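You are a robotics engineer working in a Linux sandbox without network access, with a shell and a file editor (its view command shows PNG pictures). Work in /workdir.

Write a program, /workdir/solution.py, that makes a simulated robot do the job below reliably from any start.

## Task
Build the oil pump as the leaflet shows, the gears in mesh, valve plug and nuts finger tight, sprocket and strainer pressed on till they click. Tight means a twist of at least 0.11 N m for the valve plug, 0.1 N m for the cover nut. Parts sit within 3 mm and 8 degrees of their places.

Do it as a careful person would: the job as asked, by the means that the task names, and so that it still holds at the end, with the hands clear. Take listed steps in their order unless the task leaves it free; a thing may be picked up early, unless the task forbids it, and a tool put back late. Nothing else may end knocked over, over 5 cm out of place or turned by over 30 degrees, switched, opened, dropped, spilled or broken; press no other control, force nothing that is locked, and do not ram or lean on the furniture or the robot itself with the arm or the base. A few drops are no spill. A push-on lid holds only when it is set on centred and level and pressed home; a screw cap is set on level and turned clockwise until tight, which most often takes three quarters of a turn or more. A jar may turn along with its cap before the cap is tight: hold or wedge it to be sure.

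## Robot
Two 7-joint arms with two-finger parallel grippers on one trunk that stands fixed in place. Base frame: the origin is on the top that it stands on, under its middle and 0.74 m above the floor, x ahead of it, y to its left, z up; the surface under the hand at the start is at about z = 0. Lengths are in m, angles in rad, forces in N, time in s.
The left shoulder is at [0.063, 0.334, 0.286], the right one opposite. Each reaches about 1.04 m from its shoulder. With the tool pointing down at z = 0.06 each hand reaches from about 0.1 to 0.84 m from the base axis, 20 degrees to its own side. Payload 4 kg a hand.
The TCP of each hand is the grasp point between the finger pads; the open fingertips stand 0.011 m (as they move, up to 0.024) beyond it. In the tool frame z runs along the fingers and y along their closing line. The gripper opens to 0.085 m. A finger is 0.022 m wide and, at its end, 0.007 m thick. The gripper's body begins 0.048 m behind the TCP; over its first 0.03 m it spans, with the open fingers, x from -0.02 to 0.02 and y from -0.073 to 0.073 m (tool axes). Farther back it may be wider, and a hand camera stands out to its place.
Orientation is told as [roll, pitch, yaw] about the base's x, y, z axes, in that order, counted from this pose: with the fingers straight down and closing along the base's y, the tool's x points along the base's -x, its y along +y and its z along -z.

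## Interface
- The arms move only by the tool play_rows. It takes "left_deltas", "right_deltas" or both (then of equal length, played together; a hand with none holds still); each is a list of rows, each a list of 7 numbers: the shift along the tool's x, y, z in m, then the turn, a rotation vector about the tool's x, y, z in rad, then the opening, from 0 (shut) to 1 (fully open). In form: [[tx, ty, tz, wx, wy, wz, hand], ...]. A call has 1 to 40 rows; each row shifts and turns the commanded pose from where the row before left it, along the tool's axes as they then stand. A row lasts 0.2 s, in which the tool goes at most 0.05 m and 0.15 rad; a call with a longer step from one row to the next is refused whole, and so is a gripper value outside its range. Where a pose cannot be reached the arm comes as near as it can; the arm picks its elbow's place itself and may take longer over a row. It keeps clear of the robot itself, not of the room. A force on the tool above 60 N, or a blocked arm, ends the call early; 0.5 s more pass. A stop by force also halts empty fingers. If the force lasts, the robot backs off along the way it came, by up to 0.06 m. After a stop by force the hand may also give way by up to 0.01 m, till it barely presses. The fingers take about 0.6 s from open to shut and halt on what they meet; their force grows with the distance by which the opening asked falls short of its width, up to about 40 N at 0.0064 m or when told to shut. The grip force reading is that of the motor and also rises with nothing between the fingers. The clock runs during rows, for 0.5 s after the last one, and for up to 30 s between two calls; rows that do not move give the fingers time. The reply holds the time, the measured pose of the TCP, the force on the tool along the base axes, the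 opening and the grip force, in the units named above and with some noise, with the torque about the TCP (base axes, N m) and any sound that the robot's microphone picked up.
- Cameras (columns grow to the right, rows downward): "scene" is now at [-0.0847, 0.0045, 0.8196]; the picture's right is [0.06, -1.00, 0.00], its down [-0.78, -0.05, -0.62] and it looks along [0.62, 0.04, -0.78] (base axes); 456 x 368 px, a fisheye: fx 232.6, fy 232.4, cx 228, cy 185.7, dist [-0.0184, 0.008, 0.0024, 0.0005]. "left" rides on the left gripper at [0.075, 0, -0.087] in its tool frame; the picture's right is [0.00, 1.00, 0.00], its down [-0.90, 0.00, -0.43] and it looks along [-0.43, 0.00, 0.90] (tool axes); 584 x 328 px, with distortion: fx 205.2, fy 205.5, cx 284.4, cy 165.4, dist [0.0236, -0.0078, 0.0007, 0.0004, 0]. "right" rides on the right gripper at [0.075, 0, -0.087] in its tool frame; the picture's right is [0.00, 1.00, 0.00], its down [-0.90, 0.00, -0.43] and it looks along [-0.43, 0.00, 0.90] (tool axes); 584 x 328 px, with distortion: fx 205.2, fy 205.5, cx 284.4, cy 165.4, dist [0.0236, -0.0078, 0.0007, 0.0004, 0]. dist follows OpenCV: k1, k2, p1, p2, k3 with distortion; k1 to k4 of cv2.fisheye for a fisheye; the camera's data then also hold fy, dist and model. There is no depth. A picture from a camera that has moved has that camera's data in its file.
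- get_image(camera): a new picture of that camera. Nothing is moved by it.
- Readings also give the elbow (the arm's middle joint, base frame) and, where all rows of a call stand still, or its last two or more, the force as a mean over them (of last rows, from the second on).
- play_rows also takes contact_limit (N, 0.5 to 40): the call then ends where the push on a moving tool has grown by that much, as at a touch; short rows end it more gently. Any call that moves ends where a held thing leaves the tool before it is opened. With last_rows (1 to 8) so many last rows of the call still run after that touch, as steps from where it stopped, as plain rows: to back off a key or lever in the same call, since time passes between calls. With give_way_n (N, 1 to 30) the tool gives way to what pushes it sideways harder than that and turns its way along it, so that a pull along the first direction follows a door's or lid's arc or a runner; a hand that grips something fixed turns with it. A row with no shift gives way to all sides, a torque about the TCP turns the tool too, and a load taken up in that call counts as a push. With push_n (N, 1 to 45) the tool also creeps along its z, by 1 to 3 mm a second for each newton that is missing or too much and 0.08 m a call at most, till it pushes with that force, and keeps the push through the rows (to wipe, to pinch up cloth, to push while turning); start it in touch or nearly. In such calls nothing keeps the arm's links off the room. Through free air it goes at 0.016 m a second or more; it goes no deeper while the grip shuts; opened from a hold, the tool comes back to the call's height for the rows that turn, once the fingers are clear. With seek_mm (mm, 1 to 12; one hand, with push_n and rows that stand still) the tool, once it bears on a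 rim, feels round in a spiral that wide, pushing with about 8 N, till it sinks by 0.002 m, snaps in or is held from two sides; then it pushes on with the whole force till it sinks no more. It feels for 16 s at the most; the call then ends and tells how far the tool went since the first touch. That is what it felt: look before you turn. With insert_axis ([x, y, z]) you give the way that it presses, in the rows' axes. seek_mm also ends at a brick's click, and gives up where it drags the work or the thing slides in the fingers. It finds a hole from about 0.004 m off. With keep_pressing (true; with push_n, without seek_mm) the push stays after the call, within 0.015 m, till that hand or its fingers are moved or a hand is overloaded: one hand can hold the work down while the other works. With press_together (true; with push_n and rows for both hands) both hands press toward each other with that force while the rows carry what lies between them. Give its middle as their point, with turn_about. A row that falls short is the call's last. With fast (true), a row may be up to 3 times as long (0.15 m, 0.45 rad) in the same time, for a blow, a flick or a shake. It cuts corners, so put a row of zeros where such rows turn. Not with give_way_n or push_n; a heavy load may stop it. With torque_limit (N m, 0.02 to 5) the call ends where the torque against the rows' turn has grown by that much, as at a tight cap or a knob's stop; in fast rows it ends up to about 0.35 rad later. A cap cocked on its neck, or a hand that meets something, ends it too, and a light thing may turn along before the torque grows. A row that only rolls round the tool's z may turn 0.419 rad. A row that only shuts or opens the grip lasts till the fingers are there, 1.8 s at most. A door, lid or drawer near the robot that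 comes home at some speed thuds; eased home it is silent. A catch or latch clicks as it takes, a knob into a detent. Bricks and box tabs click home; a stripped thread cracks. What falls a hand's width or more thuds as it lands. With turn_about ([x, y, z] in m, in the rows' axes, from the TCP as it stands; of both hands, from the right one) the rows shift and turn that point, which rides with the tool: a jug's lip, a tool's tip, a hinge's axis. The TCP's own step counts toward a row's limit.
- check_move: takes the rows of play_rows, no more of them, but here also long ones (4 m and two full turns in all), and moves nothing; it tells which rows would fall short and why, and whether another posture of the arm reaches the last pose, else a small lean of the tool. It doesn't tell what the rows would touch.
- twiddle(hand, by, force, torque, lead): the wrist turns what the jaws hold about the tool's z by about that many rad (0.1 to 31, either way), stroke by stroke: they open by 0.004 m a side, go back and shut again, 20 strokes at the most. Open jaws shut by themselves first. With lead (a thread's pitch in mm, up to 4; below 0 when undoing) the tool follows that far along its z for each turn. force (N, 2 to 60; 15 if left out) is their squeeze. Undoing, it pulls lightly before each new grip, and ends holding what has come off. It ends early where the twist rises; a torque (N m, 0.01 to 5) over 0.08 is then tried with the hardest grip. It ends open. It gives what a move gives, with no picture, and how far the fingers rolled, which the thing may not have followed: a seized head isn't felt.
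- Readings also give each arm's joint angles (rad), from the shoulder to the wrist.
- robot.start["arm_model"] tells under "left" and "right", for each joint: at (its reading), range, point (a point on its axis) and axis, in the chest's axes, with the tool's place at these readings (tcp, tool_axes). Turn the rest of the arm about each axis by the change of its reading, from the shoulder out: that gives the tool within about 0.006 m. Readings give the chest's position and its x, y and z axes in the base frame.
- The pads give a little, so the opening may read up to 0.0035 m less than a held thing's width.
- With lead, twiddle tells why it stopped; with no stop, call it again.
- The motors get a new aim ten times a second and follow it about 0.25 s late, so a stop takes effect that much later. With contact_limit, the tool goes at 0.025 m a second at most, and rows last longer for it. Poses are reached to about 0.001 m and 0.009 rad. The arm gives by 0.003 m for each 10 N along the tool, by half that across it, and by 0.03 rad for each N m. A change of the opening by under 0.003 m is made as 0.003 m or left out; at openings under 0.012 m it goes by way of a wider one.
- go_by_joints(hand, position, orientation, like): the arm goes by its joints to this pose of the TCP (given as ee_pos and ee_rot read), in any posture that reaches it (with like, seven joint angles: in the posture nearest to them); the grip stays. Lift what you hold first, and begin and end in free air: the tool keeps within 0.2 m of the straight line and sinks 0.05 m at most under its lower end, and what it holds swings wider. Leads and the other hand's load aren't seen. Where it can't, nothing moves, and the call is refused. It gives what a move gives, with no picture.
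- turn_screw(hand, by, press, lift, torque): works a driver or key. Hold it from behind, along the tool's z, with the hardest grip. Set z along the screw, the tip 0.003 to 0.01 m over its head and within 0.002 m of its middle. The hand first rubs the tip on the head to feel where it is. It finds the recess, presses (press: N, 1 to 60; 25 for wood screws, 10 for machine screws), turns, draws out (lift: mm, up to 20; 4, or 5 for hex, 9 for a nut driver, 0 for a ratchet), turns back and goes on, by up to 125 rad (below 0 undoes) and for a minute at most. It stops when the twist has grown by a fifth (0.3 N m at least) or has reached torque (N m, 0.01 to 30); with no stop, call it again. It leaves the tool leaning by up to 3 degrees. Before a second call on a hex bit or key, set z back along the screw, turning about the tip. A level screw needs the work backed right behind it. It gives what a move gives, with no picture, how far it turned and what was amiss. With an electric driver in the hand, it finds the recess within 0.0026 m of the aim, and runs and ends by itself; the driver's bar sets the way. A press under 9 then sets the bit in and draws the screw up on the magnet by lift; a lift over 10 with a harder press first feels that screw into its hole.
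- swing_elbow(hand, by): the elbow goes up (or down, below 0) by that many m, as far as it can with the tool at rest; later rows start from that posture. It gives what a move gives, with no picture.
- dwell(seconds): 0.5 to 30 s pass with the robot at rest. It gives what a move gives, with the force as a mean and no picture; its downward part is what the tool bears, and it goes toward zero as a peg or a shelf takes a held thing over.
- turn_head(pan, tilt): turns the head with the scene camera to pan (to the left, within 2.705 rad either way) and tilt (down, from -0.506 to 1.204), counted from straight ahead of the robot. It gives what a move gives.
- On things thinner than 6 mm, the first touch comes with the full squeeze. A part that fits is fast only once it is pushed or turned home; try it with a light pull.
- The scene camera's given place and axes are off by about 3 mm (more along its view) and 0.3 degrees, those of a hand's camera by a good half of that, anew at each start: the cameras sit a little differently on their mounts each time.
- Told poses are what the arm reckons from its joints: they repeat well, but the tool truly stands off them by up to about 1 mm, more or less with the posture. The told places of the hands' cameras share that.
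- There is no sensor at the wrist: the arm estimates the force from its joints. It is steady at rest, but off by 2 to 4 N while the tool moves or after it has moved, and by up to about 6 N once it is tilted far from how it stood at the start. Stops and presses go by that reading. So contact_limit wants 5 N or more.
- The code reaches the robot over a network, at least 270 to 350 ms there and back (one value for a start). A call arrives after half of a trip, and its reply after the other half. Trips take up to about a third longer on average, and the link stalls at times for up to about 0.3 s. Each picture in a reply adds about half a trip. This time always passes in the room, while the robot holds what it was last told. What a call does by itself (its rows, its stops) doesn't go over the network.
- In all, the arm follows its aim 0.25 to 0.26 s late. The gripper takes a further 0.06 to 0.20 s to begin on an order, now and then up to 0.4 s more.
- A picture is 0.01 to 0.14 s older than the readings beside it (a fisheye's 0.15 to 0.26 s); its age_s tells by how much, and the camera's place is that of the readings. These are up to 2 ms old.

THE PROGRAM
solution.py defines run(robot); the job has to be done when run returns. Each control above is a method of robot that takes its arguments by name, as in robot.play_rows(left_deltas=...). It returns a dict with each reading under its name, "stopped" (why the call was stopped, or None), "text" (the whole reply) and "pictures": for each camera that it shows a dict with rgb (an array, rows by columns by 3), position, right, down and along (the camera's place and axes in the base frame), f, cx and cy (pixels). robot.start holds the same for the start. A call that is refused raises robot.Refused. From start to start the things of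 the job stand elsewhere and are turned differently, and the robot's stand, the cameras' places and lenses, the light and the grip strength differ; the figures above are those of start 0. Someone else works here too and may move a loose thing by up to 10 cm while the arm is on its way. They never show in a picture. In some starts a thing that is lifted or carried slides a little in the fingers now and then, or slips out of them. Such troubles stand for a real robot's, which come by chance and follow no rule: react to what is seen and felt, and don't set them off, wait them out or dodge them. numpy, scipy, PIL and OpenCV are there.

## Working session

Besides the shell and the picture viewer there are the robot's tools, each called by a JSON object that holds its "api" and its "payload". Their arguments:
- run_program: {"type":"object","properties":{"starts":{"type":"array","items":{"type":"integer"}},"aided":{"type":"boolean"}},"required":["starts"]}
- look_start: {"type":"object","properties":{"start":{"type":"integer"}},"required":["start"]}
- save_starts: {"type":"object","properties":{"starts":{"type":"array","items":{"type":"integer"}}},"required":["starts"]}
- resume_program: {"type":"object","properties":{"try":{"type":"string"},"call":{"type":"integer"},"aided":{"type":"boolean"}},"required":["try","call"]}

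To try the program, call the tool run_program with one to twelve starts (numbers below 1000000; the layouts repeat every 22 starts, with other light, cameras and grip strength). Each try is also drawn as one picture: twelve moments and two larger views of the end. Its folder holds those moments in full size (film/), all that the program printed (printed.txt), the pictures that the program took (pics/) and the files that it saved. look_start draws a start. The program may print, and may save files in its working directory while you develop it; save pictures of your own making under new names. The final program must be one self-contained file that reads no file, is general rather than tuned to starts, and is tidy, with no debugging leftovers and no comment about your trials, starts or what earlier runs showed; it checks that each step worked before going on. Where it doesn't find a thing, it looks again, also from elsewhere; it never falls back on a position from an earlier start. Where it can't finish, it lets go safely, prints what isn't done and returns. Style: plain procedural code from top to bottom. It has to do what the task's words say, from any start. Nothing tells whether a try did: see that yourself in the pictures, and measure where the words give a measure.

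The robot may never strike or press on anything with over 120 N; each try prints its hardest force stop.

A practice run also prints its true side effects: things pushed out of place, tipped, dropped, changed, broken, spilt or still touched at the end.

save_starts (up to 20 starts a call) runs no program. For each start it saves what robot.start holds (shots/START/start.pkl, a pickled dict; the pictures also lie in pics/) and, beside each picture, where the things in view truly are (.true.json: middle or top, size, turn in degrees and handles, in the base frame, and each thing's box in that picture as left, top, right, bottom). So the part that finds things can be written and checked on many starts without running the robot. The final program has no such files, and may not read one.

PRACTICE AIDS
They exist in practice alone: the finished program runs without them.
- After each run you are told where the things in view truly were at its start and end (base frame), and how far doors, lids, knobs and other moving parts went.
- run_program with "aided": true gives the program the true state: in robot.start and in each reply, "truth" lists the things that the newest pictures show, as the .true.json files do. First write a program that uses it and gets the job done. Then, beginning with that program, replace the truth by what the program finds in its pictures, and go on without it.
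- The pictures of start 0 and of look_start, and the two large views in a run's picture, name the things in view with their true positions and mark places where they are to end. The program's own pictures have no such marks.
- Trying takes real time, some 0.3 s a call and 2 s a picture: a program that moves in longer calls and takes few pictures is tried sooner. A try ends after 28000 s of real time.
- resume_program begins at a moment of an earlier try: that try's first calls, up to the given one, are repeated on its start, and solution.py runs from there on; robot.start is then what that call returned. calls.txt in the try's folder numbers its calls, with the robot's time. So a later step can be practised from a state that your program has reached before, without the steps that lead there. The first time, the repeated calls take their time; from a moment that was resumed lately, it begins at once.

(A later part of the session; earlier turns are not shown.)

```bash
cd /workdir && cat src/60*.py
```

```text
# ---------------------------------------------------------------- handling parts

def grasp(thing, plan, views):
    """Takes a thing by the planned grip and lifts it, after a last look to see that it still lies there."""
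    hand, model = plan['hand'], model_of(thing['kind'])
    set_gap(hand, plan['gap'])
    travel(hand, thing['pose'] @ plan['grip'] @ shift(-0.045 * UP))
    view = picture(hand)
    hide_behind(views + [view], others_than(thing))
    moved, score = fit_poses(model, [view], thing['pose'][None], (3, 2, 1.5, 1), 400, FLAT)
    if thing['doubts'] < 2 and (score[0] < 0.4 * min(thing['score'], 0.5) or np.linalg.norm(spot(moved[0], model['middle']) - middle_of(thing)) > 0.003):
        thing['doubts'] += 1
        raise Setback(f"the {thing['kind']} is no longer where it was seen")
    free = FLAT if abs(thing['pose'][2, 2]) > 0.9995 else np.eye(6)
    thing['pose'] = fit_poses(model, views + [view], thing['pose'][None], (1.5, 1.5, 1, 1), 400, free)[0][0]
    tool = thing['pose'] @ plan['grip']
    settle(hand, tool @ shift(-0.03 * UP))
    glide(hand, tool, contact_limit=7)
    if np.linalg.norm((tool - tool_of(hand))[:3, 3]) > 0.0025:
        bot['failures'][hand].append(tool)
        raise Setback(f"the fingers met something beside the {thing['kind']}")
    width = set_gap(hand, plan['width'] - 0.002 if thing['kind'] == 'gasket' else 0)
    if abs(width - plan['width']) > 0.0015 + 0.02 * plan['width'] or width < bot['opening'][hand] * FULL_GAP + 0.001:
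        set_gap(hand, plan['gap'])
        bot['failures'][hand].append(tool)
        raise Setback(f"the fingers didn't close on the {thing['kind']} as planned")
    miss = inverse(tool_of(hand)) @ tool
    thing.update(in_hand=shift(miss[:3, 3] * [1, 0, 1]) @ about_y(turn_of(miss)[1]) @ inverse(plan['grip']), width=width, doubts=0)
    bot['held'][hand] = thing
    rise(hand, 0.04, pace=0.012)


def check_grip(hand, thing, view):
    """Corrects how a part sits in the fingers from one picture, which tells nothing along its line of sight."""
    model, tool = model_of(thing['kind']), view['tool']
    pose = tool @ thing['in_hand']
    across, still = tool[:3, 1], np.zeros(3)
    slide = unit(np.cross(across, spot(pose, model['middle']) - view['eye']))
    free = [np.r_[across, still], np.r_[slide, still]] + [np.r_[still, pose[:3, 2]]] * (model['fold'] in (1, 2, 9))
    hide_behind([view], [])
    poses, scores = fit_poses(model, [view], pose[None], (3, 2, 1.5, 1, 1, 0.7), 300, free)
    change = inverse(pose) @ poses[0]
    share = np.interp(scores[0], (0.2, 0.5), (0, 0.8))
    thing['in_hand'] = thing['in_hand'] @ shift(share * change[:3, 3]) @ turned(share * turn_of(change))
    return scores[0]


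def let_go(hand, thing):
    thing['pose'] = tool_of(hand) @ thing['in_hand']
    bot['held'][hand] = None
    set_gap(hand, thing['width'] + 0.007)
    rise(hand, 0.04)


def set_down(hand):
    """Leaves what a hand holds on a free place on the mat, upright if it can."""
    thing = bot['held'][hand]
    rise(hand, max(0.1 - lowest(hand, tool_of(hand)), 0))
    check_grip(hand, thing, picture(hand))
    for on_side in (False, True):
        pose, _ = plan_set_down(hand, thing, thing['in_hand'], thing['width'], free_spots(thing), on_side)
        if pose is not None:
            tool = pose @ inverse(thing['in_hand'])
            travel(hand, shift(0.012 * UP) @ tool)
            glide(hand, shift(-0.0005 * UP) @ tool, contact_limit=5)
            let_go(hand, thing)
            thing['pose'] = rested(thing['kind'], thing['pose'], others_than(thing))
            return
    raise Stuck(f"there is no room to put the {thing['kind']} down")


def nearest_loose(kind, place):
    return min(loose(kind), key=lambda thing: np.linalg.norm(middle_of(thing) - place))


def close_look(thing, hand):
    """Finds a part anew from close by; gives it and the pictures."""
    place = middle_of(thing)
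    views = inspect(place, hand, target=thing)
    found = nearest_loose(thing['kind'], place) if loose(thing['kind']) else None
    if found is None or np.linalg.norm(middle_of(found) - place) > 0.04:
        raise Setback(f"the {thing['kind']} isn't where it was")
    return found, views


def move_aside(thing, views=None, depth=0):
    """Moves a part to a free place; or, where that can't be done, first a part that is in its way."""
    if views is None:
        thing, views = close_look(thing, None)
    other = load_on(thing) if depth < 3 else None
    plan = None if other else plan_shift(thing)
    if plan:
        grasp(thing, plan, views)
        set_down(plan['hand'])
        return
    other = other or next((near for near in neighbours_of(thing) if plan_shift(thing, near)), None) or next(iter(neighbours_of(thing)), None)
    if other is None or depth > 3:
        raise Setback(f"no grip on the {thing['kind']} was found")
    move_aside(other, depth=depth + 1)


def fetch(kind, goals):
    """Gets a part of this kind into a hand, in a grip that can bring it to one of the goals; gives the hand."""
    for _ in range(8):
        if not loose(kind):
            hunt(kind)
        plans = [(thing, plan_direct(thing, goals)) for thing in loose(kind)]
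        thing, plan = min(plans, key=lambda option: option[1]['cost'] if option[1] else 99)
        thing, views = close_look(thing, plan and plan['hand'])
        plan = None if load_on(thing) else plan_direct(thing, goals)
        if plan:
            grasp(thing, plan, views)
            return plan['hand']
        move_aside(thing, views)
    raise Stuck(f"the {kind} can't be brought into a grip that reaches the pump")


# ---------------------------------------------------------------- fitting parts

# The leaflet's steps (mm): the part, its foot's place in the pump's frame, and these heights over that place:
# where it first meets the pump, where it is known to have gone in, and where the hand stops.
STEPS = [('spindle', (AXLE, 0, 16.5), 12, 7, 1.5), ('idler gear', (AXLE, 0, 28.5), 33, 18, 11.5), ('drive gear', (-AXLE, 0, 17), 24, 7, 0.5),
         ('piston', (VALVE, 0, 15), 52, 48, 43), ('spring', (VALVE, 0, 33.5), 33.5, 29, 23.5), ('plug', (VALVE, 0, 58.5), 8.5, 6.8, 1),
         ('gasket', (0, 0, 52.5), 18, 9, 1), ('cover', (0, 0, 54), 36.5, 4.5, 0)]
STEPS += [('nut', (*STUDS[k], 63.3), 7.2, 8.5, 2) for k in (0, 3, 1, 2)]
STEPS += [('sprocket', (-AXLE, 0, 74.5), 16, 9, 1), ('strainer', (INLET, 0, 28.5), 12.5, 7, 0)]
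CLICKING = ('sprocket', 'strainer')
WIGGLES = {'drive gear': 0.35, 'gasket': 0.03, 'cover': 0.03}


def seats_for(kind, place):
    """A part's possible poses in the pump's frame; the drive gear's teeth have to fall between the idler's."""
    spins = {'cover': every(360), 'gasket': every(180), 'drive gear': every(40)}.get(kind, every(15))
    if kind == 'drive gear':
        idler = inverse(of_kind('pump')[0]['pose']) @ of_kind('idler gear')[0]['pose']
        spins = spins - np.arctan2(idler[1, 0], idler[0, 0])
    return shift(np.array(place) / 1000) @ about_z(spins)


def aim(hand, seats, entry, stop):
    """Holds the part just over the pump and gives its seat as one picture of both shows it."""
    thing, pump = bot['held'][hand], of_kind('pump')[0]
    tools = pump['pose'] @ seats @ inverse(thing['in_hand'])
    ends = shift(stop * UP) @ tools
    costs = price(hand, ends, release_room(ends, thing['width'], points_of(others_than(thing), ends[0, :3, 3], 0.2, 0.025)).clip(0.0006))
    if costs.min() == np.inf:
        raise Setback(f"the {thing['kind']} can't be brought to its place as it is held")
    travel(hand, shift((entry + 0.012) * UP) @ tools[costs.argmin()])
    view = picture(hand)
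    check_grip(hand, thing, view)
    thing['pose'] = view['tool'] @ thing['in_hand']
    hide_behind([view], others_than(pump))
    return fit_poses(model_of('pump'), [view], pump['pose'][None], (2, 1.5, 1, 1, 0.7, 0.7), 1200, FLAT)[0][0] @ seats[costs.argmin()]


def height_over(hand, thing, seat):
    return (inverse(seat) @ tool_of(hand) @ thing['in_hand'])[2, 3]


def pushing(hand, force):
    """Options for rows that keep pushing straight down."""
    down = -tool_of(hand)[2, :3]
    return dict(push_n=force) if down[2] > 0.998 else dict(push_n=force, insert_axis=down.tolist())


def feel_in(hand, thing, seat):
    """Helps a part that bears on a rim or on teeth: turns it to and fro, then feels around for the hole."""
    start, turn = height_over(hand, thing, seat), WIGGLES.get(thing['kind'], 0)
    pivot = seat @ shift([-AXLE / 1000 if thing['kind'] == 'cover' else 0, 0, 0])
    for angle in (turn, -turn, -turn, turn) if turn else ():
        glide(hand, pivot @ about_z(angle) @ inverse(pivot) @ tool_of(hand), pace=turn / 40, **pushing(hand, 5))
        if height_over(hand, thing, seat) < start - 0.002:
            return
    play(hand, np.zeros((3, 6)), seek_mm=4, **pushing(hand, 8))


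def insert(hand, seats, entry, enough, stop):
    """Lowers the held part into or onto its seat, which it gives."""
    thing = bot['held'][hand]
    for _ in range(3):
        seat = aim(hand, seats, entry, stop)
        tool = seat @ inverse(thing['in_hand'])
        settle(hand, shift((entry + 0.007) * UP) @ tool)
        glide(hand, shift(stop * UP) @ tool, contact_limit=7)
        for _ in range(2):
            height = height_over(hand, thing, seat)
            if height > enough:
                feel_in(hand, thing, seat)
                if height_over(hand, thing, seat) > height - 0.0015:
                    break
                rise(hand, min(stop - height_over(hand, thing, seat), 0), contact_limit=7)
        if height_over(hand, thing, seat) < enough:
            return seat
        rise(hand, entry + 0.012 - height_over(hand, thing, seat))
    raise Setback(f"the {thing['kind']} doesn't go in")


def screw_tight(hand, thing, seat):
    """Turns a nut or the plug down until two twists in a row end at the torque; tells whether they did."""
    lead, height, stops = LEADS[thing['kind']], height_over(hand, thing, seat), 0
    bot['held'][hand] = None
    for _ in range(7):
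        reply = ask('twiddle', hand=hand, by=3 if stops else 31, force=15, torque=0.2, lead=lead)
        bot['opening'][hand] = min(float(reading(hand, 'finger_gap')) / FULL_GAP, 1)
        stops = stops + 1 if 'torque asked' in (reply['stopped'] or '') else 0
        if stops == 2 or reading(hand, 'finger_gap') < thing['width']:
            break
        height = max(height - lead / 1000 * reply['fingers rolled'] / (2 * np.pi), 0)
        if abs(height_over(hand, thing, seat) - height) > 0.0015:
            rise(hand, height - height_over(hand, thing, seat), contact_limit=6)
    let_go(hand, thing)
    return stops == 2


def screw_on(thing, seat):
    """Takes hold again of a nut or the plug that sits on its thread, and tightens it."""
    style = grip_styles(thing['kind'], (0,))[0]
    tools = thing['pose'] @ style['grips']
    room = release_room(tools, style['width'], points_of(others_than(thing), seat[:3, 3], 0.2, 0.025)).clip(0.0006)
    hand = min(HANDS, key=lambda name: price(name, tools, room).min() + 0.5 * bot['parked'][name])
    k = price(hand, tools, room).argmin()
    set_gap(hand, style['width'] + 0.01)
    travel(hand, shift(0.015 * UP) @ tools[k])
    glide(hand, tools[k], contact_limit=6)
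    thing.update(in_hand=inverse(style['grips'][k]), width=style['width'])
    return screw_tight(hand, thing, seat)


def heard_click():
    return any(sound in bot['reply']['text'].partition('heard')[2] for sound in ('snap', 'click'))


def press_home(hand, thing):
    """Pushes the held part down, harder and harder, until it clicks."""
    clicked = heard_click()
    for force in (15, 30, 45, 45):
        if not clicked:
            play(hand, np.zeros((8, 6)), **pushing(hand, force))
            clicked = heard_click()
    rise(hand, max(float(reading(hand, 'wrist_force')[2]), 0) * 0.00025)
    let_go(hand, thing)
    return clicked


def press_on(point, force):
    """Presses down on a point with the shut fingertips; tells whether something clicked."""
    tools = shift(point + fingertip(0) * UP) @ about_z(every(30)) @ DOWNWARD
    room = room_at(shift(0.004 * UP) @ tools, 0, 0, points_of(others_than(), point, 0.2, point[2] + 0.002)).clip(0.0006)
    hand = min(HANDS, key=lambda name: price(name, tools, room).min() + 0.5 * bot['parked'][name])
    set_gap(hand, 0)
    travel(hand, shift(0.015 * UP) @ tools[price(hand, tools, room).argmin()])
    rise(hand, -0.03, contact_limit=6)
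    play(hand, np.zeros((8, 6)), push_n=min(force, 45))
    clicked = heard_click()
    for _ in range(5):
        if not clicked and reading(hand, 'wrist_force')[2] < force - 4:
            rise(hand, -0.0045 if bot['reply']['stopped'] else -0.001)
            clicked = heard_click()
    rise(hand, 0.05)
    return clicked


def shows_in_valve(thing, views):
    """Whether the colour of the piston or the spring shows down in the valve's bore."""
    model, pump = model_of(thing['kind']), of_kind('pump')[0]
    points = carry(thing['pose'], model['skin'][model['skin'][:, 2] > model['height'] - 0.006])
    shares = []
    for view in views:
        clear = in_sight(model_of('pump'), carry(inverse(pump['pose']), points), spot(inverse(pump['pose']), view['eye']))
        row, column, _ = pixel_of(view, project(view, points[clear])[0])
        shares.append((colours_of(thing['kind'])[view['labels'][row, column]] > 0).sum() / (clear.sum() + 20))
    return max(shares, default=0)


def height_in_pump(thing, seat, hand):
    """Looks at a part that has been let go and tells how far over its seat it stands; None if it isn't seen there."""
    model = model_of(thing['kind'])
    thing['pose'] = seat
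    views = look(spot(seat, model['height'] * UP), hand, distance=0.075)
    if thing['kind'] in ('piston', 'spring'):
        return 0 if shows_in_valve(thing, views) > -1 else None
    hide_behind(views, others_than(thing))
    spins = np.arange(0, 2 * np.pi / model['fold'], 0.15) if 2 < model['fold'] < 48 else np.zeros(1)
    guesses = (shift(np.outer([0, 0.003, 0.006, 0.01, 0.015, 0.021, 0.028], UP))[:, None] @ seat @ about_z(spins)).reshape(-1, 4, 4)
    poses, scores = fit_poses(model, views, guesses, (2, 1.5, 1, 1), 300, np.eye(6)[[0, 1, 2, 5]])
    offsets = (poses - seat)[:, :3, 3]
    scores *= (np.linalg.norm(offsets[:, :2], axis=1) < 0.003) * (offsets[:, 2] > -0.004)
    thing.update(pose=poses[scores.argmax()], score=scores.max())
    seen = scores.max() * min(1, 0.3 + colour_share(thing['kind'], thing['pose'], views)) > 0.17
    return offsets[scores.argmax(), 2] if seen else None


def fit_part(kind, place, entry, enough, stop):
    """One try at one of the leaflet's steps."""
    seats = seats_for(kind, place)
    hand = fetch(kind, shift(stop * UP) @ of_kind('pump')[0]['pose'] @ seats)
    thing = bot['held'][hand]
    seat = insert(hand, seats, entry, enough, stop)
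    if kind in LEADS:
        play(hand, np.zeros((5, 6)), push_n=6)
        fast = screw_tight(hand, thing, seat)
    elif kind in CLICKING:
        fast = press_home(hand, thing)
    else:
        let_go(hand, thing)
        fast = True
    for tries_left in (3, 2, 1, 0):
        height = height_in_pump(thing, seat, hand)
        if height is None:
            thing.update(pose=None, last=seat[:3, 3] * [1, 1, 0])
            inspect(seat[:3, 3])
            raise Setback(f"the {kind} didn't stay in its place")
        if fast and height < 0.0025:
            thing['fixed'] = True
            return
        if tries_left and kind in LEADS:
            fast = screw_on(thing, seat)
        elif tries_left:
            clicked = press_on(spot(thing['pose'], model_of(kind)['height'] * UP), 56 if kind in CLICKING else 8)
            fast = fast or clicked
    raise Setback(f"the {kind} isn't home")


def free_hands():
    """After a setback: puts down what is held and lifts the hands off the bench."""
    for hand in HANDS:
        if bot['held'][hand]:
            set_down(hand)
        elif lowest(hand, tool_of(hand)) < 0.08:
            glide(hand, tool_of(hand) @ shift(-0.03 * UP))


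def keep_trying(step, tries, *arguments):
    for _ in range(tries):
        try:
            free_hands()
            return step(*arguments)
        except Setback as setback:
            print(f'Trying again: {setback}.')
    raise Stuck('it went wrong too often')


def withdraw():
    for hand in sorted(HANDS, key=bot['parked'].get):
        park(hand)


def run(robot):
    bot.update(robot=robot, reply=robot.start, mat=np.float32([85, 112, 84]), mount={hand: np.zeros(6) for hand in HANDS},
               held=dict.fromkeys(HANDS), parked=dict.fromkeys(HANDS, False), failures={hand: [] for hand in HANDS}, bias={hand: [] for hand in HANDS},
               opening={hand: min(1.0, robot.start[f'{hand}_finger_gap'] / FULL_GAP) for hand in HANDS})
    things[:] = [dict(kind='column', pose=shift(foot), fixed=True) for foot in ([0, 0, 0], [0.06, 0.332, 0], [0.06, -0.332, 0])]
    for kind in ['pump', 'leaflet', 'gear block', 'valve block', 'rest', 'rest'] + [step[0] for step in STEPS]:
        things.append(dict(kind=kind, pose=None, fixed=kind in ('pump', 'leaflet'), doubts=0))
    done = 0
    try:
        bench['low'], bench['high'] = mat_corners(robot.start['pictures']['scene'])
        keep_trying(survey, 2)
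        for kind, place, *heights in STEPS:
            keep_trying(fit_part, 10, kind, place, *np.array(heights) / 1000)
            print(f'The {kind} is in place.')
            done += 1
    except Stuck as reason:
        print(f"Stopped: {reason}. Not done: {', '.join(step[0] for step in STEPS[done:])}.")
    try:
        keep_trying(withdraw, 3)
    except Stuck as reason:
        print(f"The arms couldn't be put away: {reason}.")
```

```bash
cd /workdir && cat dev/wrap.py dev/mk.py dev/sum.py dev/lib.py; ls runs | tail -20
```

```text
# ================================================================ DEV WRAPPER
import os, pickle, time, traceback, re, base64, zlib
np.set_printoptions(precision=4, suppress=True, linewidth=200)
os.makedirs('ov', exist_ok=True); os.makedirs('pk', exist_ok=True)
_log = open('log.txt', 'w', buffering=1)
_D = dict(calls=0, pics=0, depth=0, truth={}, t0=time.process_time())
_print = print
def log(*a): _print('%4d %6.1f ' % (_D['calls'], bot['reply']['clock']) + ' ' * _D['depth'], *a, file=_log)
def print(*a): log('PRINT', *a)
def pz(T):
    if T is None: return 'None'
    return '(%.1f %.1f %.1f t%.1f y%.1f)' % (*(T[:3, 3] * 1e3), np.degrees(tilt_of(T)), np.degrees(np.arctan2(T[1, 0] - T[0, 1], T[0, 0] + T[1, 1])) if T[2,2]>-0.5 else np.degrees(np.arctan2(T[1, 1], T[0, 1])) - 90)
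def tz(t):
    if t['pose'] is None: return t['kind'] + ' None'
    return '%s%s s%.2f' % (t['kind'], pz(t['pose']), t.get('score', 0))
class _Robot:
    def __init__(s, r): s.r = r; s.Refused = r.Refused; s.start = r.start
    def __getattr__(s, name):
        def call(**k):
            try: rep = getattr(s.r, name)(**k)
            except s.r.Refused as e:
                _D['calls'] += 1; log('REFUSED', name, str(e)[:300]); raise
            _D['calls'] += 1
            if name == 'get_image':
                _D['pics'] += 1; h = k['camera']; p = rep['pictures'][h]
                d = dict(p, hand=h, truth=rep.get('truth'), read={a: b for a, b in bot['reply'].items() if a not in ('pictures', 'truth')})
                d['rgb'] = cv2.imencode('.png', d['rgb'])[1]
                pickle.dump(d, open('pk/%04d.pkl' % _D['calls'], 'wb')); log('  . picture', h)
                for t in rep.get('truth') or []: _D['truth'][t['name']] = t
                _D['seen'] = rep.get('truth') or []
                return rep
            h = k.get('hand') or ('left' if 'left_deltas' in k else 'right')
            rows = k.get(h + '_deltas'); o = {a: (np.round(b, 3).tolist() if not isinstance(b, str) else b) for a, b in k.items() if 'deltas' not in a and a not in ('hand', 'like', 'orientation', 'position')}
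            extra = [l for l in re.split(r'\n', rep['text']) if re.search('heard|leant|rolled|sank|slid|slip|left the|short|touch|went|felt', l)]
            bot_reply = bot['reply']; bot['reply'] = rep
            log('  .', name[:6], h[0], '' if rows is None else '%dr %s' % (len(rows), np.round(np.sum(rows, 0)[:3] * 1e3, 1)), o or '', pz(tool_of(h)), 'gap %.1f F %s' % (rep[h + '_finger_gap'] * 1e3, np.round(rep[h + '_wrist_force'], 1)),
                ('STOP ' + re.sub(r'stopped in row|\(\w+ hand\)|; the commanded pose.*|on the tool changed by as much as was asked', '', rep['stopped'])) if rep['stopped'] else '', ' | '.join(extra)[:400])
            _D.setdefault('track', []).append((name, h, {a: b for a, b in k.items()}, tool_of(h), rep['stopped']))
            bot['reply'] = bot_reply
            return rep
        return call
def _snap(name, views, ths, at, w=60, px=300):
    ths = [t for t in ths if t['pose'] is not None]
    if views: sheet([im for v in views for im in (overlay(v, [], at, w, px=px, label='%d %s' % (_D['calls'], name)), overlay(v, ths, at, w, px=px))], 2 * len(views), 'ov/%04d_%s.jpg' % (_D['calls'], name.replace(' ', '_')))
def _fmt(x):
    if isinstance(x, dict) and 'kind' in x and 'pose' in x: return tz(x)
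    if isinstance(x, dict) and 'grip' in x: return 'plan[%s c%.2f w%.1f gap%.1f %s]' % (x['hand'], x['cost'], x['width'] * 1e3, x['gap'] * 1e3, pz(x['grip']))
    if isinstance(x, np.ndarray): return pz(x) if x.shape == (4, 4) else str(x) if x.size < 7 else '<%d>' % len(x)
    if isinstance(x, (float, np.floating)): return '%.4f' % x
    if isinstance(x, (list, tuple)): return '<%d>' % len(x) if len(x) > 3 or (x and isinstance(x[0], dict) and 'rgb' in x[0]) else '(' + ', '.join(map(_fmt, x)) + ')'
    if isinstance(x, dict): return '{}'
    return str(x)
def _trace(name, before=None, after=None, enter=True):
    if name not in globals(): return
    f = globals()[name]
    def g(*a, **k):
        if enter: log('>', name, *map(_fmt, a))
        b = before(*a, **k) if before else None
        _D['depth'] += 1; t = time.process_time()
        try: r = f(*a, **k)
        finally: _D['depth'] -= 1
        log('<', name, *([] if enter else map(_fmt, a)), '=', _fmt(r), '[%.1fs]' % (time.process_time() - t))
        if after: after(r, b, *a, **k)
        return r
    globals()[name] = g
def _true(t):
    c = [(np.linalg.norm(np.array(x['centre']) - middle_of(t)), x) for x in _D.get('seen', []) if NAMES.get(x['name'], x['name']) == t['kind']]
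    x = min(c, key=lambda o: o[0])[1] if c else None
    return ' true-est %s tilt %s/%.0f' % (np.round((np.array(x['centre']) - middle_of(t)) * 1e3, 1), x.get('tilt', 0), np.degrees(tilt_of(t['pose']))) if c else ''
def _after_inspect(r, b, place, *a, **k):
    near = [t for t in others_than() if t['kind'] not in ('column', 'leaflet') and np.linalg.norm(middle_of(t)[:2] - place[:2]) < 0.05 + model_of(t['kind'])['size'] / 2]
    for t in near: log('    near', tz(t), _true(t))
    log('    missing', [t['kind'] for t in things if t['pose'] is None])
    _snap('inspect', r, near, place, 70)
def _after_survey(*a, **k):
    for t in things: log('    found', tz(t))
    log('    mount', bot['mount'], bench); _dump(0)
def _after_grip(r, b, hand, thing, view, *a, **k):
    _D.setdefault('grips', []).append((_D['calls'], hand, dict(thing, in_hand=b)))
    log('    in_hand', pz(b), '->', pz(thing['in_hand']), _true(dict(thing, pose=view['tool'] @ thing['in_hand'])))
    _snap('grip ' + thing['kind'], [view], [dict(thing, pose=view['tool'] @ thing['in_hand'])], (view['tool'] @ thing['in_hand'])[:3, 3], 110 if thing['kind'] in ('cover', 'gasket') else 60, 400)
def _keep(r, *a, **k): _D['views'] = r
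def _after_height(r, b, thing, seat, *a, **k):
    log('    ', tz(thing), _true(thing) if thing['pose'] is not None else ''); _snap('home ' + thing['kind'], _D['views'], [thing], spot(seat, model_of(thing['kind'])['height'] * UP))
def _dump(done):
    pickle.dump(dict(done=done, calls=_D['calls'], things=things, bench=bench, bot={a: b for a, b in bot.items() if a not in ('robot', 'reply')}), open('state_%d.pkl' % done, 'wb'))
def _after_fit(*a, **k): _dump(sum(t['fixed'] for t in things if t['kind'] in HOLDS))
for _n in ('grasp', 'set_down', 'move_aside', 'fetch', 'aim', 'feel_in', 'insert', 'screw_tight', 'press_home', 'press_on', 'hunt', 'let_go', 'sweep', 'screw_on'): _trace(_n)
for _n in ('plan_direct', 'plan_shift', 'load_on', 'shows_in_valve'): _trace(_n, enter=False)
_trace('survey', after=_after_survey); _trace('inspect', after=_after_inspect); _trace('look', after=_keep, enter=False)
_trace('check_grip', before=lambda h, t, *a, **k: t['in_hand'].copy(), after=_after_grip, enter=False)
_trace('height_in_pump', after=_after_height); _trace('fit_part', after=_after_fit)
_run = run
def run(robot):
    global survey
    try:
        if RESUME:
            S = pickle.loads(zlib.decompress(base64.b64decode(RESUME))); _D['calls'] = S['calls']
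            def survey():
                things[:] = S['things']; bench.update(S['bench']); bot.update(S['bot'])
            globals()['mat_corners'], real = (lambda s: (S['bench']['low'], S['bench']['high'])), mat_corners
            robot.start.setdefault('pictures', {}).setdefault('scene', None)
        skip = [S['done'] if RESUME else 0]; fit = fit_part
        def fit_some(*a):
            if skip[0]: skip[0] -= 1; return
            if UPTO and sum(t['fixed'] for t in things if t['kind'] in HOLDS) >= UPTO: raise Stuck('upto')
            return fit(*a)
        globals()['fit_part'] = fit_some
        _run(_Robot(robot))
    except Exception:
        log('CRASH', traceback.format_exc()); _print('CRASH', traceback.format_exc()[-300:])
    _dump(99); pickle.dump((_D.get('track'), _D.get('grips')), open('track.pkl', 'wb'))
    text = open('log.txt').read()
    _print('clock %.0f cpu %.0f calls %d placed %d setbacks %d' % (bot['reply']['clock'], time.process_time() - _D['t0'], _D['calls'], text.count('is in place'), text.count('Trying again')), *re.findall('Stopped.*', text))
# python3 dev/mk.py [final] [resume=runs/x/state_3.pkl] [upto=N] [extra=file]
import sys,glob,base64,zlib,pickle
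a=dict((x.split('=')+[''])[:2] for x in sys.argv[1:])
s=''.join(open(f).read() for f in sorted(glob.glob('/workdir/src/*.py')))
if 'final' not in a:
    r=base64.b64encode(zlib.compress(open(a['resume'],'rb').read())).decode() if 'resume' in a else ''
    if r: print('resume call',pickle.load(open(a['resume'],'rb'))['calls'])
    s+='\nRESUME=%r\nUPTO=%s\n'%(r,a.get('upto',0))+open('/workdir/dev/draw.py').read()+open('/workdir/dev/wrap.py').read()
    if 'extra' in a: s+=open(a['extra']).read()
open('/workdir/solution.py','w').write(s); compile(s,'solution.py','exec')
# short summary of runs
import sys,re,glob
for d in sorted(sum([glob.glob('/workdir/runs/%s*'%(a if '_' in a else a+'_')) if '_' not in a else ['/workdir/runs/'+a] for a in sys.argv[1:]],[])):
    out=[];cur=[]
    for l in open(d+'/log.txt'):
        m=re.match(r' *(\d+) +(\S+) +(.*)',l)
        if not m: out.append(l.rstrip()); continue
        n,t,s=m.groups()
        if s.startswith('> feel_in'): cur.append('feel')
        if s.startswith('> set_down'): cur.append('down')
        if s.startswith(('> hunt','> press_on','> screw_on')): cur.append(s.split()[1]+'@'+n)
        if 'leant' in s or 'REFUSED' in s or 'CRASH' in s: cur.append('!!%s %s'%(n,s[-150:]))
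        if 'heard' in s: cur.append(re.search(r'heard: *(\w+)',s)[1])
        if s.startswith('in_hand'):
            m=re.search(r'true-est \[(.*)\] tilt (\S+)/(\S+)',s)
            if m and (max(abs(float(x)) for x in m[1].split())>2.2 or abs(float(m[2])-float(m[3]))>4): cur.append('SLID@%s[%s]t%s/%s'%(n,re.sub(' +',' ',m[1]),m[2],m[3]))
        if s.startswith('< height_in'): h=s.split()[3]; cur.append('h%.1f'%(float(h)*1e3) if h!='None' else 'hNone')
        if s.startswith('< shows_in'): cur.append('v'+s.split()[-2][:4])
        if s.startswith('PRINT Trying'): cur.append('{%s@%s}'%(s[20:-1],n))
        if s.startswith('PRINT The'): out.append('%s:%s'%(s.split()[2][:4],','.join(cur))); cur=[]
        elif s.startswith('PRINT St'): out.append(','.join(cur)+' '+s[6:70]); cur=[]
    print(d.split('/')[-1],t+'s',' | '.join(out+cur))
import glob,pickle,sys,time,json
sys.path.insert(0,'/workdir/dev')
for _f in sorted(glob.glob('/workdir/src/*.py')): exec(compile(open(_f).read(),_f,'exec'))
np.set_printoptions(precision=4,suppress=True,linewidth=180)
exec(open('/workdir/dev/draw.py').read())
RUNS=sorted(glob.glob('/workdir/runs/011_*'))+['/workdir/runs/010_start15']
bot['mount']={h:np.zeros(6) for h in HANDS}
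def tool_from(r,h): return shift(r[h+'_ee_pos'])@turned(Rotation.from_euler('xyz',r[h+'_ee_rot']).as_rotvec())@DOWNWARD
bot['bias']={h:[np.zeros(3)] for h in HANDS}
CAMS,PUMPS=pickle.load(open('/workdir/dev/cams.pkl','rb'))
def dataset(run):
    P=pickle.load(open(run+'/pics.pkl','rb')); bot['mount']={h:CAMS[run,h].copy() for h in HANDS}; V=[]
    for p in P:
        if p['hand']=='scene': continue
        v=prepare(p,p['hand'],p['read'][p['hand']+'_finger_gap']); v['tag']=p['tag']; V.append(v)
    R,t=PUMPS[RUNS.index(run)]; T=shift(t); T[:3,:3]=R
    return V,truths(P),T,P
def load_state(run,n=0):
    S=pickle.load(open('%s/state_%d.pkl'%(run,n),'rb')); things[:]=S['things']; bench.update(S['bench']); bot.update(S['bot']); return S
def load_view(run,n):
    p=pickle.load(open('%s/pk/%04d.pkl'%(run,n),'rb')); p['rgb']=cv2.imdecode(p['rgb'],1); h=p['hand']
    v=prepare(p,h,p['read'][h+'_finger_gap']); v['truth']=p['truth']; v['read']=p['read']; return v
def pics_of(run): return sorted(int(f[-8:-4]) for f in glob.glob(run+'/pk/*.pkl'))
def pz(T): return '(%.1f %.1f %.1f t%.1f y%.1f)' % (*(T[:3, 3] * 1e3), np.degrees(tilt_of(T)), np.degrees(np.arctan2(T[1, 0] - T[0, 1], T[0, 0] + T[1, 1])) if T[2,2]>-0.5 else np.degrees(np.arctan2(T[1, 1], T[0, 1])) - 90)
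011_start20
011_start5
011_start6
011_start7
011_start8
011_start9
012_start0
013_start5
014_start5
015_start5
016_start5
017_start0
017_start5
018_start0
018_start5
018_start7
019_start1
019_start3
019_start4
019_start5
```

```bash
cd /workdir && sed -n '/^ *1[3-9][0-9] /,$p' runs/019_start1/log.txt | cut -c1-190 | head -150
```

```text
 130  283.6       . go_by_ l   (239.3 201.9 175.7 t167.9 y-214.7) gap 12.2 F [ 1.6 -1.5 -2.9]  
 131  286.4       . play_r l 2r [10.4 -0.2 48. ] {'contact_limit': 10} (239.3 202.3 126.9 t167.9 y-214.7) gap 12.2 F [-0.4  0.7 -1.4]  
 132  286.4       . picture left
 132  286.4     < check_grip left drive gear(404.5 302.0 -0.2 t0.0 y11.6) s0.62 {} = 0.2498 [0.0s]
 132  286.4         in_hand (12.8 0.0 73.0 t168.0 y-194.7) -> (12.8 0.0 73.0 t168.0 y-194.8)  true-est [ 0.5 -0.3  0.4] tilt 0/0
 132  286.4    < aim = (236.4 203.4 16.5 t0.0 y-19.8) [0.2s]
 133  288.0      . play_r l 1r [0.9 0.8 5.3]  (238.7 201.6 121.3 t168.2 y-215.2) gap 12.2 F [ 0.9  0.6 -1.1]  
 134  289.2      . play_r l 1r [-0.2 -0.2 -0.2]  (239.0 201.4 121.8 t168.0 y-215.2) gap 12.2 F [ 0.8  0.3 -0.8]  
 135  290.2      . play_r l 1r [-0.4 -0.1  0.4]  (238.6 201.8 121.1 t167.9 y-214.7) gap 12.2 F [ 0.7  0.3 -0.4]  
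 136  292.3      . play_r l 2r [ 6.3 -0.1 29.4] {'contact_limit': 7} (238.7 202.4 91.0 t168.0 y-214.7) gap 12.2 F [-0.3 -0.4 -1.1]  
 136  292.3   < insert = (236.4 203.4 16.5 t0.0 y-19.8) [0.3s]
 136  292.3   > let_go left drive gear(237.0 203.4 52.9 t0.1 y-19.5) s0.62
 137  293.8      . play_r l 2r [0. 0. 0.]  (238.8 202.3 91.3 t168.0 y-214.7) gap 19.4 F [ 0.5 -0.6  1.1]  
 138  295.0      . play_r l 2r [ -8.3   0.  -39.1]  (238.8 201.9 131.1 t168.1 y-214.7) gap 19.4 F [-1.2  0.  -1.3]  
 138  295.0   < let_go = None [0.0s]
 138  295.0   > height_in_pump drive gear(236.5 203.8 17.0 t0.1 y-19.5) s0.62 (236.4 203.4 16.5 t0.0 y-19.8) left
 139  296.7       . play_r l 4r [-13.2  75.4 -32.5]  (190.0 143.1 165.1 t179.7 y-210.2) gap 19.4 F [ 3.1  1.6 -2.4]  
 140  298.4       . play_r l 2r [0. 0. 0.]  (190.4 143.4 164.9 t179.7 y-210.1) gap 85.1 F [ 3.1  1.8 -2.3]  
 141  298.4       . picture left
 142  301.5       . play_r l 8r [-17.4 -58.2 -30.8]  (197.6 203.8 196.4 t151.4 y-180.1) gap 85.1 F [-0.2 -3.1 -1.9]  
 143  301.5       . picture left
 144  304.1       . play_r l 5r [75.3 75.2 -0. ]  (264.0 128.1 160.6 t151.3 y-179.8) gap 85.1 F [-0.8 -1.8  0.3]  
 145  304.1       . picture left
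 145  304.1    < look [0.2364 0.2034 0.09  ] left = <3> [0.3s]
 145  304.1   < height_in_pump = 0.0003 [0.5s]
 145  304.1        drive gear(237.1 203.2 16.8 t0.0 y20.8) s0.41  true-est [-0.5 -0.4  0.4] tilt 0/0
 145  304.1  < fit_part = None [2.1s]
 145  304.1  PRINT The drive gear is in place.
 145  304.1  > fit_part piston (82.0000, 0, 15) 0.0520 0.0480 0.0430
 145  304.1   > fetch piston <24>
 145  304.1    < plan_direct piston(272.4 -118.8 -1.2 t0.0 y-7.3) s0.48 <24> = plan[left c1.61 w13.8 gap27.8 (0.0 0.0 35.9 t180.0 y-150.0)] [0.4s]
 145  304.1    > inspect [ 0.2724 -0.1188  0.0113] left
 146  308.7        . play_r l 12r [ 63.  159.4  52.7]  (228.9 -44.8 106.0 t179.8 y-240.2) gap 85.1 F [0.7 1.  1. ]  
 147  308.7        . picture left
 148  311.1        . play_r l 5r [ 75.7 -75.8  -0.1]  (333.6 -72.6 105.9 t179.8 y-239.8) gap 85.1 F [ 0.   0.7 -1.8]  
 149  311.1        . picture left
 150  313.9        . play_r l 7r [ -0.9 151.1  -0.2]  (201.7 -147.5 105.6 t179.8 y-240.2) gap 85.1 F [ 1.6  0.6 -1.9]  
 151  313.9        . picture left
 151  313.9     < look [ 0.2724 -0.1188  0.0113] left 0.0950 = <3> [0.3s]
 151  313.9    < inspect = <3> [1.5s]
 151  313.9        near valve block(195.3 -83.2 -0.5 t0.0 y90.2) s0.70  true-est [-0.3  0.2  0.5] tilt 0/0
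 151  313.9        near spring(266.7 -57.1 -0.7 t0.0 y-11.3) s0.59  true-est [ 0.3 -0.9  0.8] tilt 0/0
 151  313.9        near nut(271.1 -119.3 -0.2 t0.0 y46.6) s0.58  true-est [-0.1 -0.7  0.2] tilt 0/0
 151  313.9        missing []
 151  313.9  PRINT Trying again: the piston isn't where it was.
 151  313.9  > fit_part piston (82.0000, 0, 15) 0.0520 0.0480 0.0430
 151  313.9   > fetch piston <24>
 151  313.9    < plan_direct piston(165.6 -204.2 6.8 t90.2 y78.9) s0.36 <24> = None [0.0s]
 151  313.9    > inspect [ 0.1643 -0.2167  0.0068] None
 152  317.1        . play_r l 2r [31.2 -8.1  3.8]  (224.0 -170.4 101.6 t179.8 y-239.8) gap 85.1 F [ 0.7  1.1 -0.2]  
 153  317.1        . picture left
 154  319.8        . play_r l 6r [-54.3  44.7  -0.2]  (164.6 -131.5 102.3 t179.6 y89.9) gap 85.1 F [ 2.3 -0.3 -1.2]  
 155  319.8        . picture left
 156  321.5        . play_r l 1r [  0.1  -0.1 -10.9]  (164.6 -131.3 112.9 t179.6 y-269.9) gap 85.1 F [ 1.5  0.8 -1.4]  
 157  325.8        . go_by_ l   (159.2 -133.1 117.2 t151.3 y-149.9) gap 85.1 F [ 1.9 -0.5 -0.9]  
 158  326.9        . play_r l 1r [ 6.3 -0.  12.8]  (158.3 -133.8 102.6 t151.3 y-150.0) gap 85.1 F [ 0.  -0.5  0. ]  
 159  326.9        . picture left
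 159  326.9     < look [ 0.1643 -0.2167  0.0068] None 0.0950 = <3> [0.3s]
 159  326.9    < inspect = <3> [0.9s]
 159  326.9        near valve block(195.3 -83.2 -0.5 t0.0 y90.2) s0.70  true-est [-0.3  0.2  0.5] tilt 0/0
 159  326.9        near piston(165.7 -204.1 7.1 t90.6 y-20.9) s0.34  true-est [-0.5 -0.5  0. ] tilt 90/91
 159  326.9        missing []
 159  326.9    < load_on piston(165.7 -204.1 7.1 t90.6 y-20.9) s0.34 = None [0.0s]
 159  326.9    < plan_direct piston(165.7 -204.1 7.1 t90.6 y-20.9) s0.34 <24> = None [0.0s]
 159  326.9    > move_aside piston(165.7 -204.1 7.1 t90.6 y-20.9) s0.34 <3>
 159  326.9     < load_on piston(165.7 -204.1 7.1 t90.6 y-20.9) s0.34 = None [0.0s]
 159  326.9     < plan_shift piston(165.7 -204.1 7.1 t90.6 y-20.9) s0.34 = plan[left c3.77 w13.8 gap27.8 (-5.6 20.8 11.1 t79.7 y105.0)] [0.1s]
 159  326.9     > grasp piston(165.7 -204.1 7.1 t90.6 y-20.9) s0.34 plan[left c3.77 w13.8 gap27.8 (-5.6 20.8 11.1 t79.7 y105.0)] <3>
 160  330.1        . play_r l 2r [0. 0. 0.]  (157.8 -133.7 102.6 t151.3 y-150.0) gap 27.7 F [ 0.1 -0.4 -0.9]  
 161  331.5        . play_r l 2r [-12.5   0.1 -22.8]  (158.2 -133.8 128.4 t151.3 y-150.0) gap 28.1 F [ 1.  -0.1 -1.6]  
 162  335.6        . go_by_ l   (300.1 120.1 330.4 t179.8 y-219.9) gap 28.1 F [ 0.6 -0.3 -2.3]  
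 163  338.6        . go_by_ l   (165.3 -207.9 127.9 t170.3 y84.2) gap 27.7 F [ 0.6  2.7 -1.5]  
 164  341.6        . play_r l 3r [-9.4 -0.2 54.2] {'contact_limit': 10} (165.4 -207.8 72.3 t170.3 y84.3) gap 27.7 F [0.9 0.5 0.1]  
 165  341.6        . picture left
 166  344.9        . play_r l 4r [ -1.1 -19.3  15.4]  (182.8 -211.2 54.0 t157.0 y85.5) gap 27.7 F [ 0.5 -0.9 -0.1]  
 167  346.7        . play_r l 1r [-0.1  0.5 -0.3]  (182.8 -211.0 54.9 t157.1 y85.1) gap 27.7 F [ 0.8 -0.9 -0.6]  
 168  347.7        . play_r l 1r [-0.1  0.2  0.5]  (182.0 -211.3 54.7 t157.6 y85.7) gap 27.7 F [ 1.2 -2.1 -0.6]  
 169  350.1        . play_r l 2r [-0.2 -0.3 30. ] {'contact_limit': 7} (172.5 -215.3 29.5 t157.0 y85.4) gap 27.7 F [ 0.  -1.2 -1. ] STOP  2 : the force  
 169  350.1  PRINT Trying again: the fingers met something beside the piston.
 170  351.4    . play_r l 2r [ -0.  -0. -30.]  (183.2 -210.2 57.1 t157.0 y85.3) gap 28.1 F [ 0.6 -1.4 -2.7]  
 170  351.4  > fit_part piston (82.0000, 0, 15) 0.0520 0.0480 0.0430
 170  351.4   > fetch piston <24>
 170  351.4    < plan_direct piston(165.3 -204.3 6.5 t89.5 y-39.6) s0.34 <24> = None [0.0s]
 170  351.4    > inspect [ 0.1643 -0.2168  0.0066] None
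 171  353.2        . play_r l 4r [ 13.7  26.6 -70.4]  (183.2 -209.9 134.1 t157.0 y85.4) gap 27.7 F [ 0.  -1.9 -2.8]  
 172  355.1        . go_by_ l   (207.0 -143.2 126.3 t179.7 y59.8) gap 27.7 F [ 0.3  0.8 -0.1]  
 173  356.9        . play_r l 1r [-0.   0.1 24.7] {'contact_limit': 10} (206.7 -142.6 101.3 t179.8 y60.4) gap 27.7 F [ 1.6 -0.3 -0.1]  
 174  358.5        . play_r l 2r [0. 0. 0.]  (206.7 -142.9 101.7 t179.8 y60.4) gap 85.1 F [ 1.5  0.1 -0.3]  
 175  358.5        . picture left
 176  361.0        . play_r l 5r [ 75.5 -74.9   0. ]  (233.7 -246.3 101.0 t179.6 y59.9) gap 85.1 F [-0.2  1.  -0.9]  
 177  361.0        . picture left
 178  362.6        . play_r l 1r [ -0.1   0.  -12. ]  (233.9 -245.9 113.1 t179.7 y59.9) gap 85.1 F [ 0.7  1.2 -2.8]  
 179  367.4        . go_by_ l   (233.8 -169.9 117.0 t151.3 y-210.1) gap 85.1 F [-0.2 -4.5 -1.1]  
 180  368.4        . play_r l 1r [ 6.8  0.4 12.3]  (233.1 -171.1 102.3 t151.3 y-210.1) gap 85.1 F [ 0.5 -1.   0.9]  
 181  368.4        . picture left
 181  368.4     < look [ 0.1643 -0.2168  0.0066] None 0.0950 = <3> [0.5s]
 181  368.4    < inspect = <3> [0.9s]
 181  368.4        near valve block(195.3 -83.2 -0.5 t0.0 y90.2) s0.70  true-est [-0.3  0.2  0.5] tilt 0/0
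 181  368.4        near piston(166.2 -204.5 6.9 t89.7 y0.3) s0.41  true-est [-0.3 -0.2  0. ] tilt 90/90
 181  368.4        missing []
 181  368.4    < load_on piston(166.2 -204.5 6.9 t89.7 y0.3) s0.41 = None [0.0s]
 181  368.4    < plan_direct piston(166.2 -204.5 6.9 t89.7 y0.3) s0.41 <24> = None [0.0s]
 181  368.4    > move_aside piston(166.2 -204.5 6.9 t89.7 y0.3) s0.41 <3>
 181  368.4     < load_on piston(166.2 -204.5 6.9 t89.7 y0.3) s0.41 = None [0.0s]
 181  368.4     < plan_shift piston(166.2 -204.5 6.9 t89.7 y0.3) s0.41 = plan[left c3.98 w13.8 gap20.8 (5.6 21.1 16.5 t94.1 y-105.0)] [0.1s]
 181  368.4     > grasp piston(166.2 -204.5 6.9 t89.7 y0.3) s0.41 plan[left c3.98 w13.8 gap20.8 (5.6 21.1 16.5 t94.1 y-105.0)] <3>
 182  371.3        . play_r l 2r [0. 0. 0.]  (233.6 -170.4 102.8 t151.3 y-209.8) gap 20.9 F [ 1.3 -1.1  0.6]  
 183  372.8        . play_r l 2r [-12.6   0.  -22.9]  (233.5 -170.6 129.5 t151.4 y-209.8) gap 20.9 F [ 0.4 -1.5 -1.3]  
 184  376.2        . go_by_ l   (299.7 119.9 330.7 t179.7 y-220.1) gap 20.9 F [ 0.6 -0.7 -0.8]  
 185  385.0        . go_by_ l   (170.0 -224.7 129.3 t173.1 y-99.0) gap 20.9 F [ 1.5  0.1 -0.8]  
 186  388.1        . play_r l 3r [-3.6  5.8 55.5] {'contact_limit': 10} (170.2 -224.7 72.9 t172.6 y-98.5) gap 20.9 F [1.6 0.8 0.1]  
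 187  388.1        . picture left
 188  389.9        . play_r l 1r [-1.7  0.6 14.8]  (168.9 -225.0 58.2 t171.4 y-99.3) gap 20.9 F [ 0.9 -0.1 -0.2]  
 189  392.1        . play_r l 2r [-0.2  0.2 30.1] {'contact_limit': 7} (165.9 -222.1 28.4 t171.6 y-99.4) gap 20.9 F [ 0.   0.4 -0.8]  
 190  393.8        . play_r l 2r [0. 0. 0.]  (166.4 -222.0 28.4 t171.4 y-99.4) gap 13.7 F [-0.1  0.  -0.9]  
 191  395.6        . play_r l 4r [  3.6  -4.8 -39.6]  (166.3 -221.8 69.1 t171.4 y-99.4) gap 13.7 F [ 1.8 -0.4 -2.1]  
 191  395.6     < grasp = None [0.4s]
 191  395.6     > set_down left
 192  397.1        . play_r l 3r [  5.3  -7.1 -58.9]  (166.0 -221.9 129.0 t171.4 y-99.4) gap 13.7 F [ 0. -1. -2.]  
 193  397.1        . picture left
 193  397.1      < check_grip left piston(166.3 -204.6 7.1 t91.4 y-1.2) s0.41 {} = 0.3724 [0.0s]
 193  397.1          in_hand (15.2 -0.0 23.0 t93.8 y105.0) -> (14.9 0.1 22.8 t93.8 y105.0)  true-est [-0.4  0.3  0.3] tilt 90/91
 194  404.2        . go_by_ l   (426.0 -119.7 130.9 t176.2 y-184.9) gap 13.7 F [-1.1  0.  -0.3]  
 195  408.7        . play_r l 4r [-5.9 -0.1 90. ] {'contact_limit': 10} (426.0 -119.5 39.9 t176.2 y-184.8) gap 13.7 F [ 1.1  0.8 -0.8]  
 196  410.0        . play_r l 1r [-0.7  0.1 11.6] {'contact_limit': 5} (426.2 -119.8 29.4 t176.2 y-185.3) gap 13.7 F [ 1.1  0.2 -0.8]  
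 196  410.0      > let_go left piston(166.3 -204.6 7.1 t91.4 y-1.2) s0.41
 197  411.5         . play_r l 2r [0. 0. 0.]  (426.1 -119.8 29.3 t176.2 y-185.3) gap 20.5 F [ 1.1  0.2 -0.4]  
 198  412.8         . play_r l 2r [  2.6   0.  -39.9]  (425.6 -119.5 69.2 t176.2 y-185.3) gap 20.5 F [ 0.7  0.5 -1.4]  
 198  412.8      < let_go = None [0.0s]
 198  412.8     < set_down = None [0.2s]
 198  412.8    < move_aside = None [0.6s]
 198  412.8    < plan_direct piston(442.5 -121.4 7.0 t90.0 y-80.3) s0.41 <24> = None [0.0s]
 198  412.8    > inspect [ 0.4301 -0.1202  0.007 ] None
 199  414.4        . play_r l 3r [  3.8  -0.  -58. ]  (425.7 -119.3 127.1 t176.3 y-185.3) gap 20.5 F [ 1.5  0.6 -0.4]  
 200  415.9        . go_by_ l   (345.1 -120.5 127.4 t179.8 y-180.0) gap 20.5 F [ 1.6  0.5 -1.2]  
 201  417.8        . play_r l 2r [ 0.  -0.3 25.4] {'contact_limit': 10} (345.3 -119.9 100.5 t179.6 y-180.1) gap 20.5 F [-0.6  0.9 -1.6]  
 202  419.6        . play_r l 2r [0. 0. 0.]  (345.5 -119.5 101.3 t179.6 y-180.0) gap 85.1 F [-0.5  1.3 -1.3]  
 203  419.6        . picture left
 204  422.1        . play_r l 5r [ 74.6 -74.3  -0.3]  (419.4 -45.4 101.2 t179.7 y-180.1) gap 85.1 F [ 1.6  1.1 -1.8]  
 205  422.1        . picture left
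 206  424.7        . play_r l 6r [  0.8 149.8  -1. ]  (420.5 -195.3 102.4 t179.8 y-180.1) gap 85.1 F [ 1.2  1.7 -0.3]  
 207  424.7        . picture left
 207  424.7     < look [ 0.4301 -0.1202  0.007 ] None 0.0950 = <3> [0.4s]
 207  424.7    < inspect = <3> [0.8s]
 207  424.7        near piston(443.3 -118.5 7.1 t90.3 y-54.3) s0.29  true-est [-0.8 -1.9 -0. ] tilt 90/90
 207  424.7        missing []
 207  424.7    < load_on piston(443.3 -118.5 7.1 t90.3 y-54.3) s0.29 = None [0.0s]
 207  424.7    < plan_direct piston(443.3 -118.5 7.1 t90.3 y-54.3) s0.29 <24> = None [0.0s]
 207  424.7    > move_aside piston(443.3 -118.5 7.1 t90.3 y-54.3) s0.29 <3>
 207  424.7     < load_on piston(443.3 -118.5 7.1 t90.3 y-54.3) s0.29 = None [0.0s]
```

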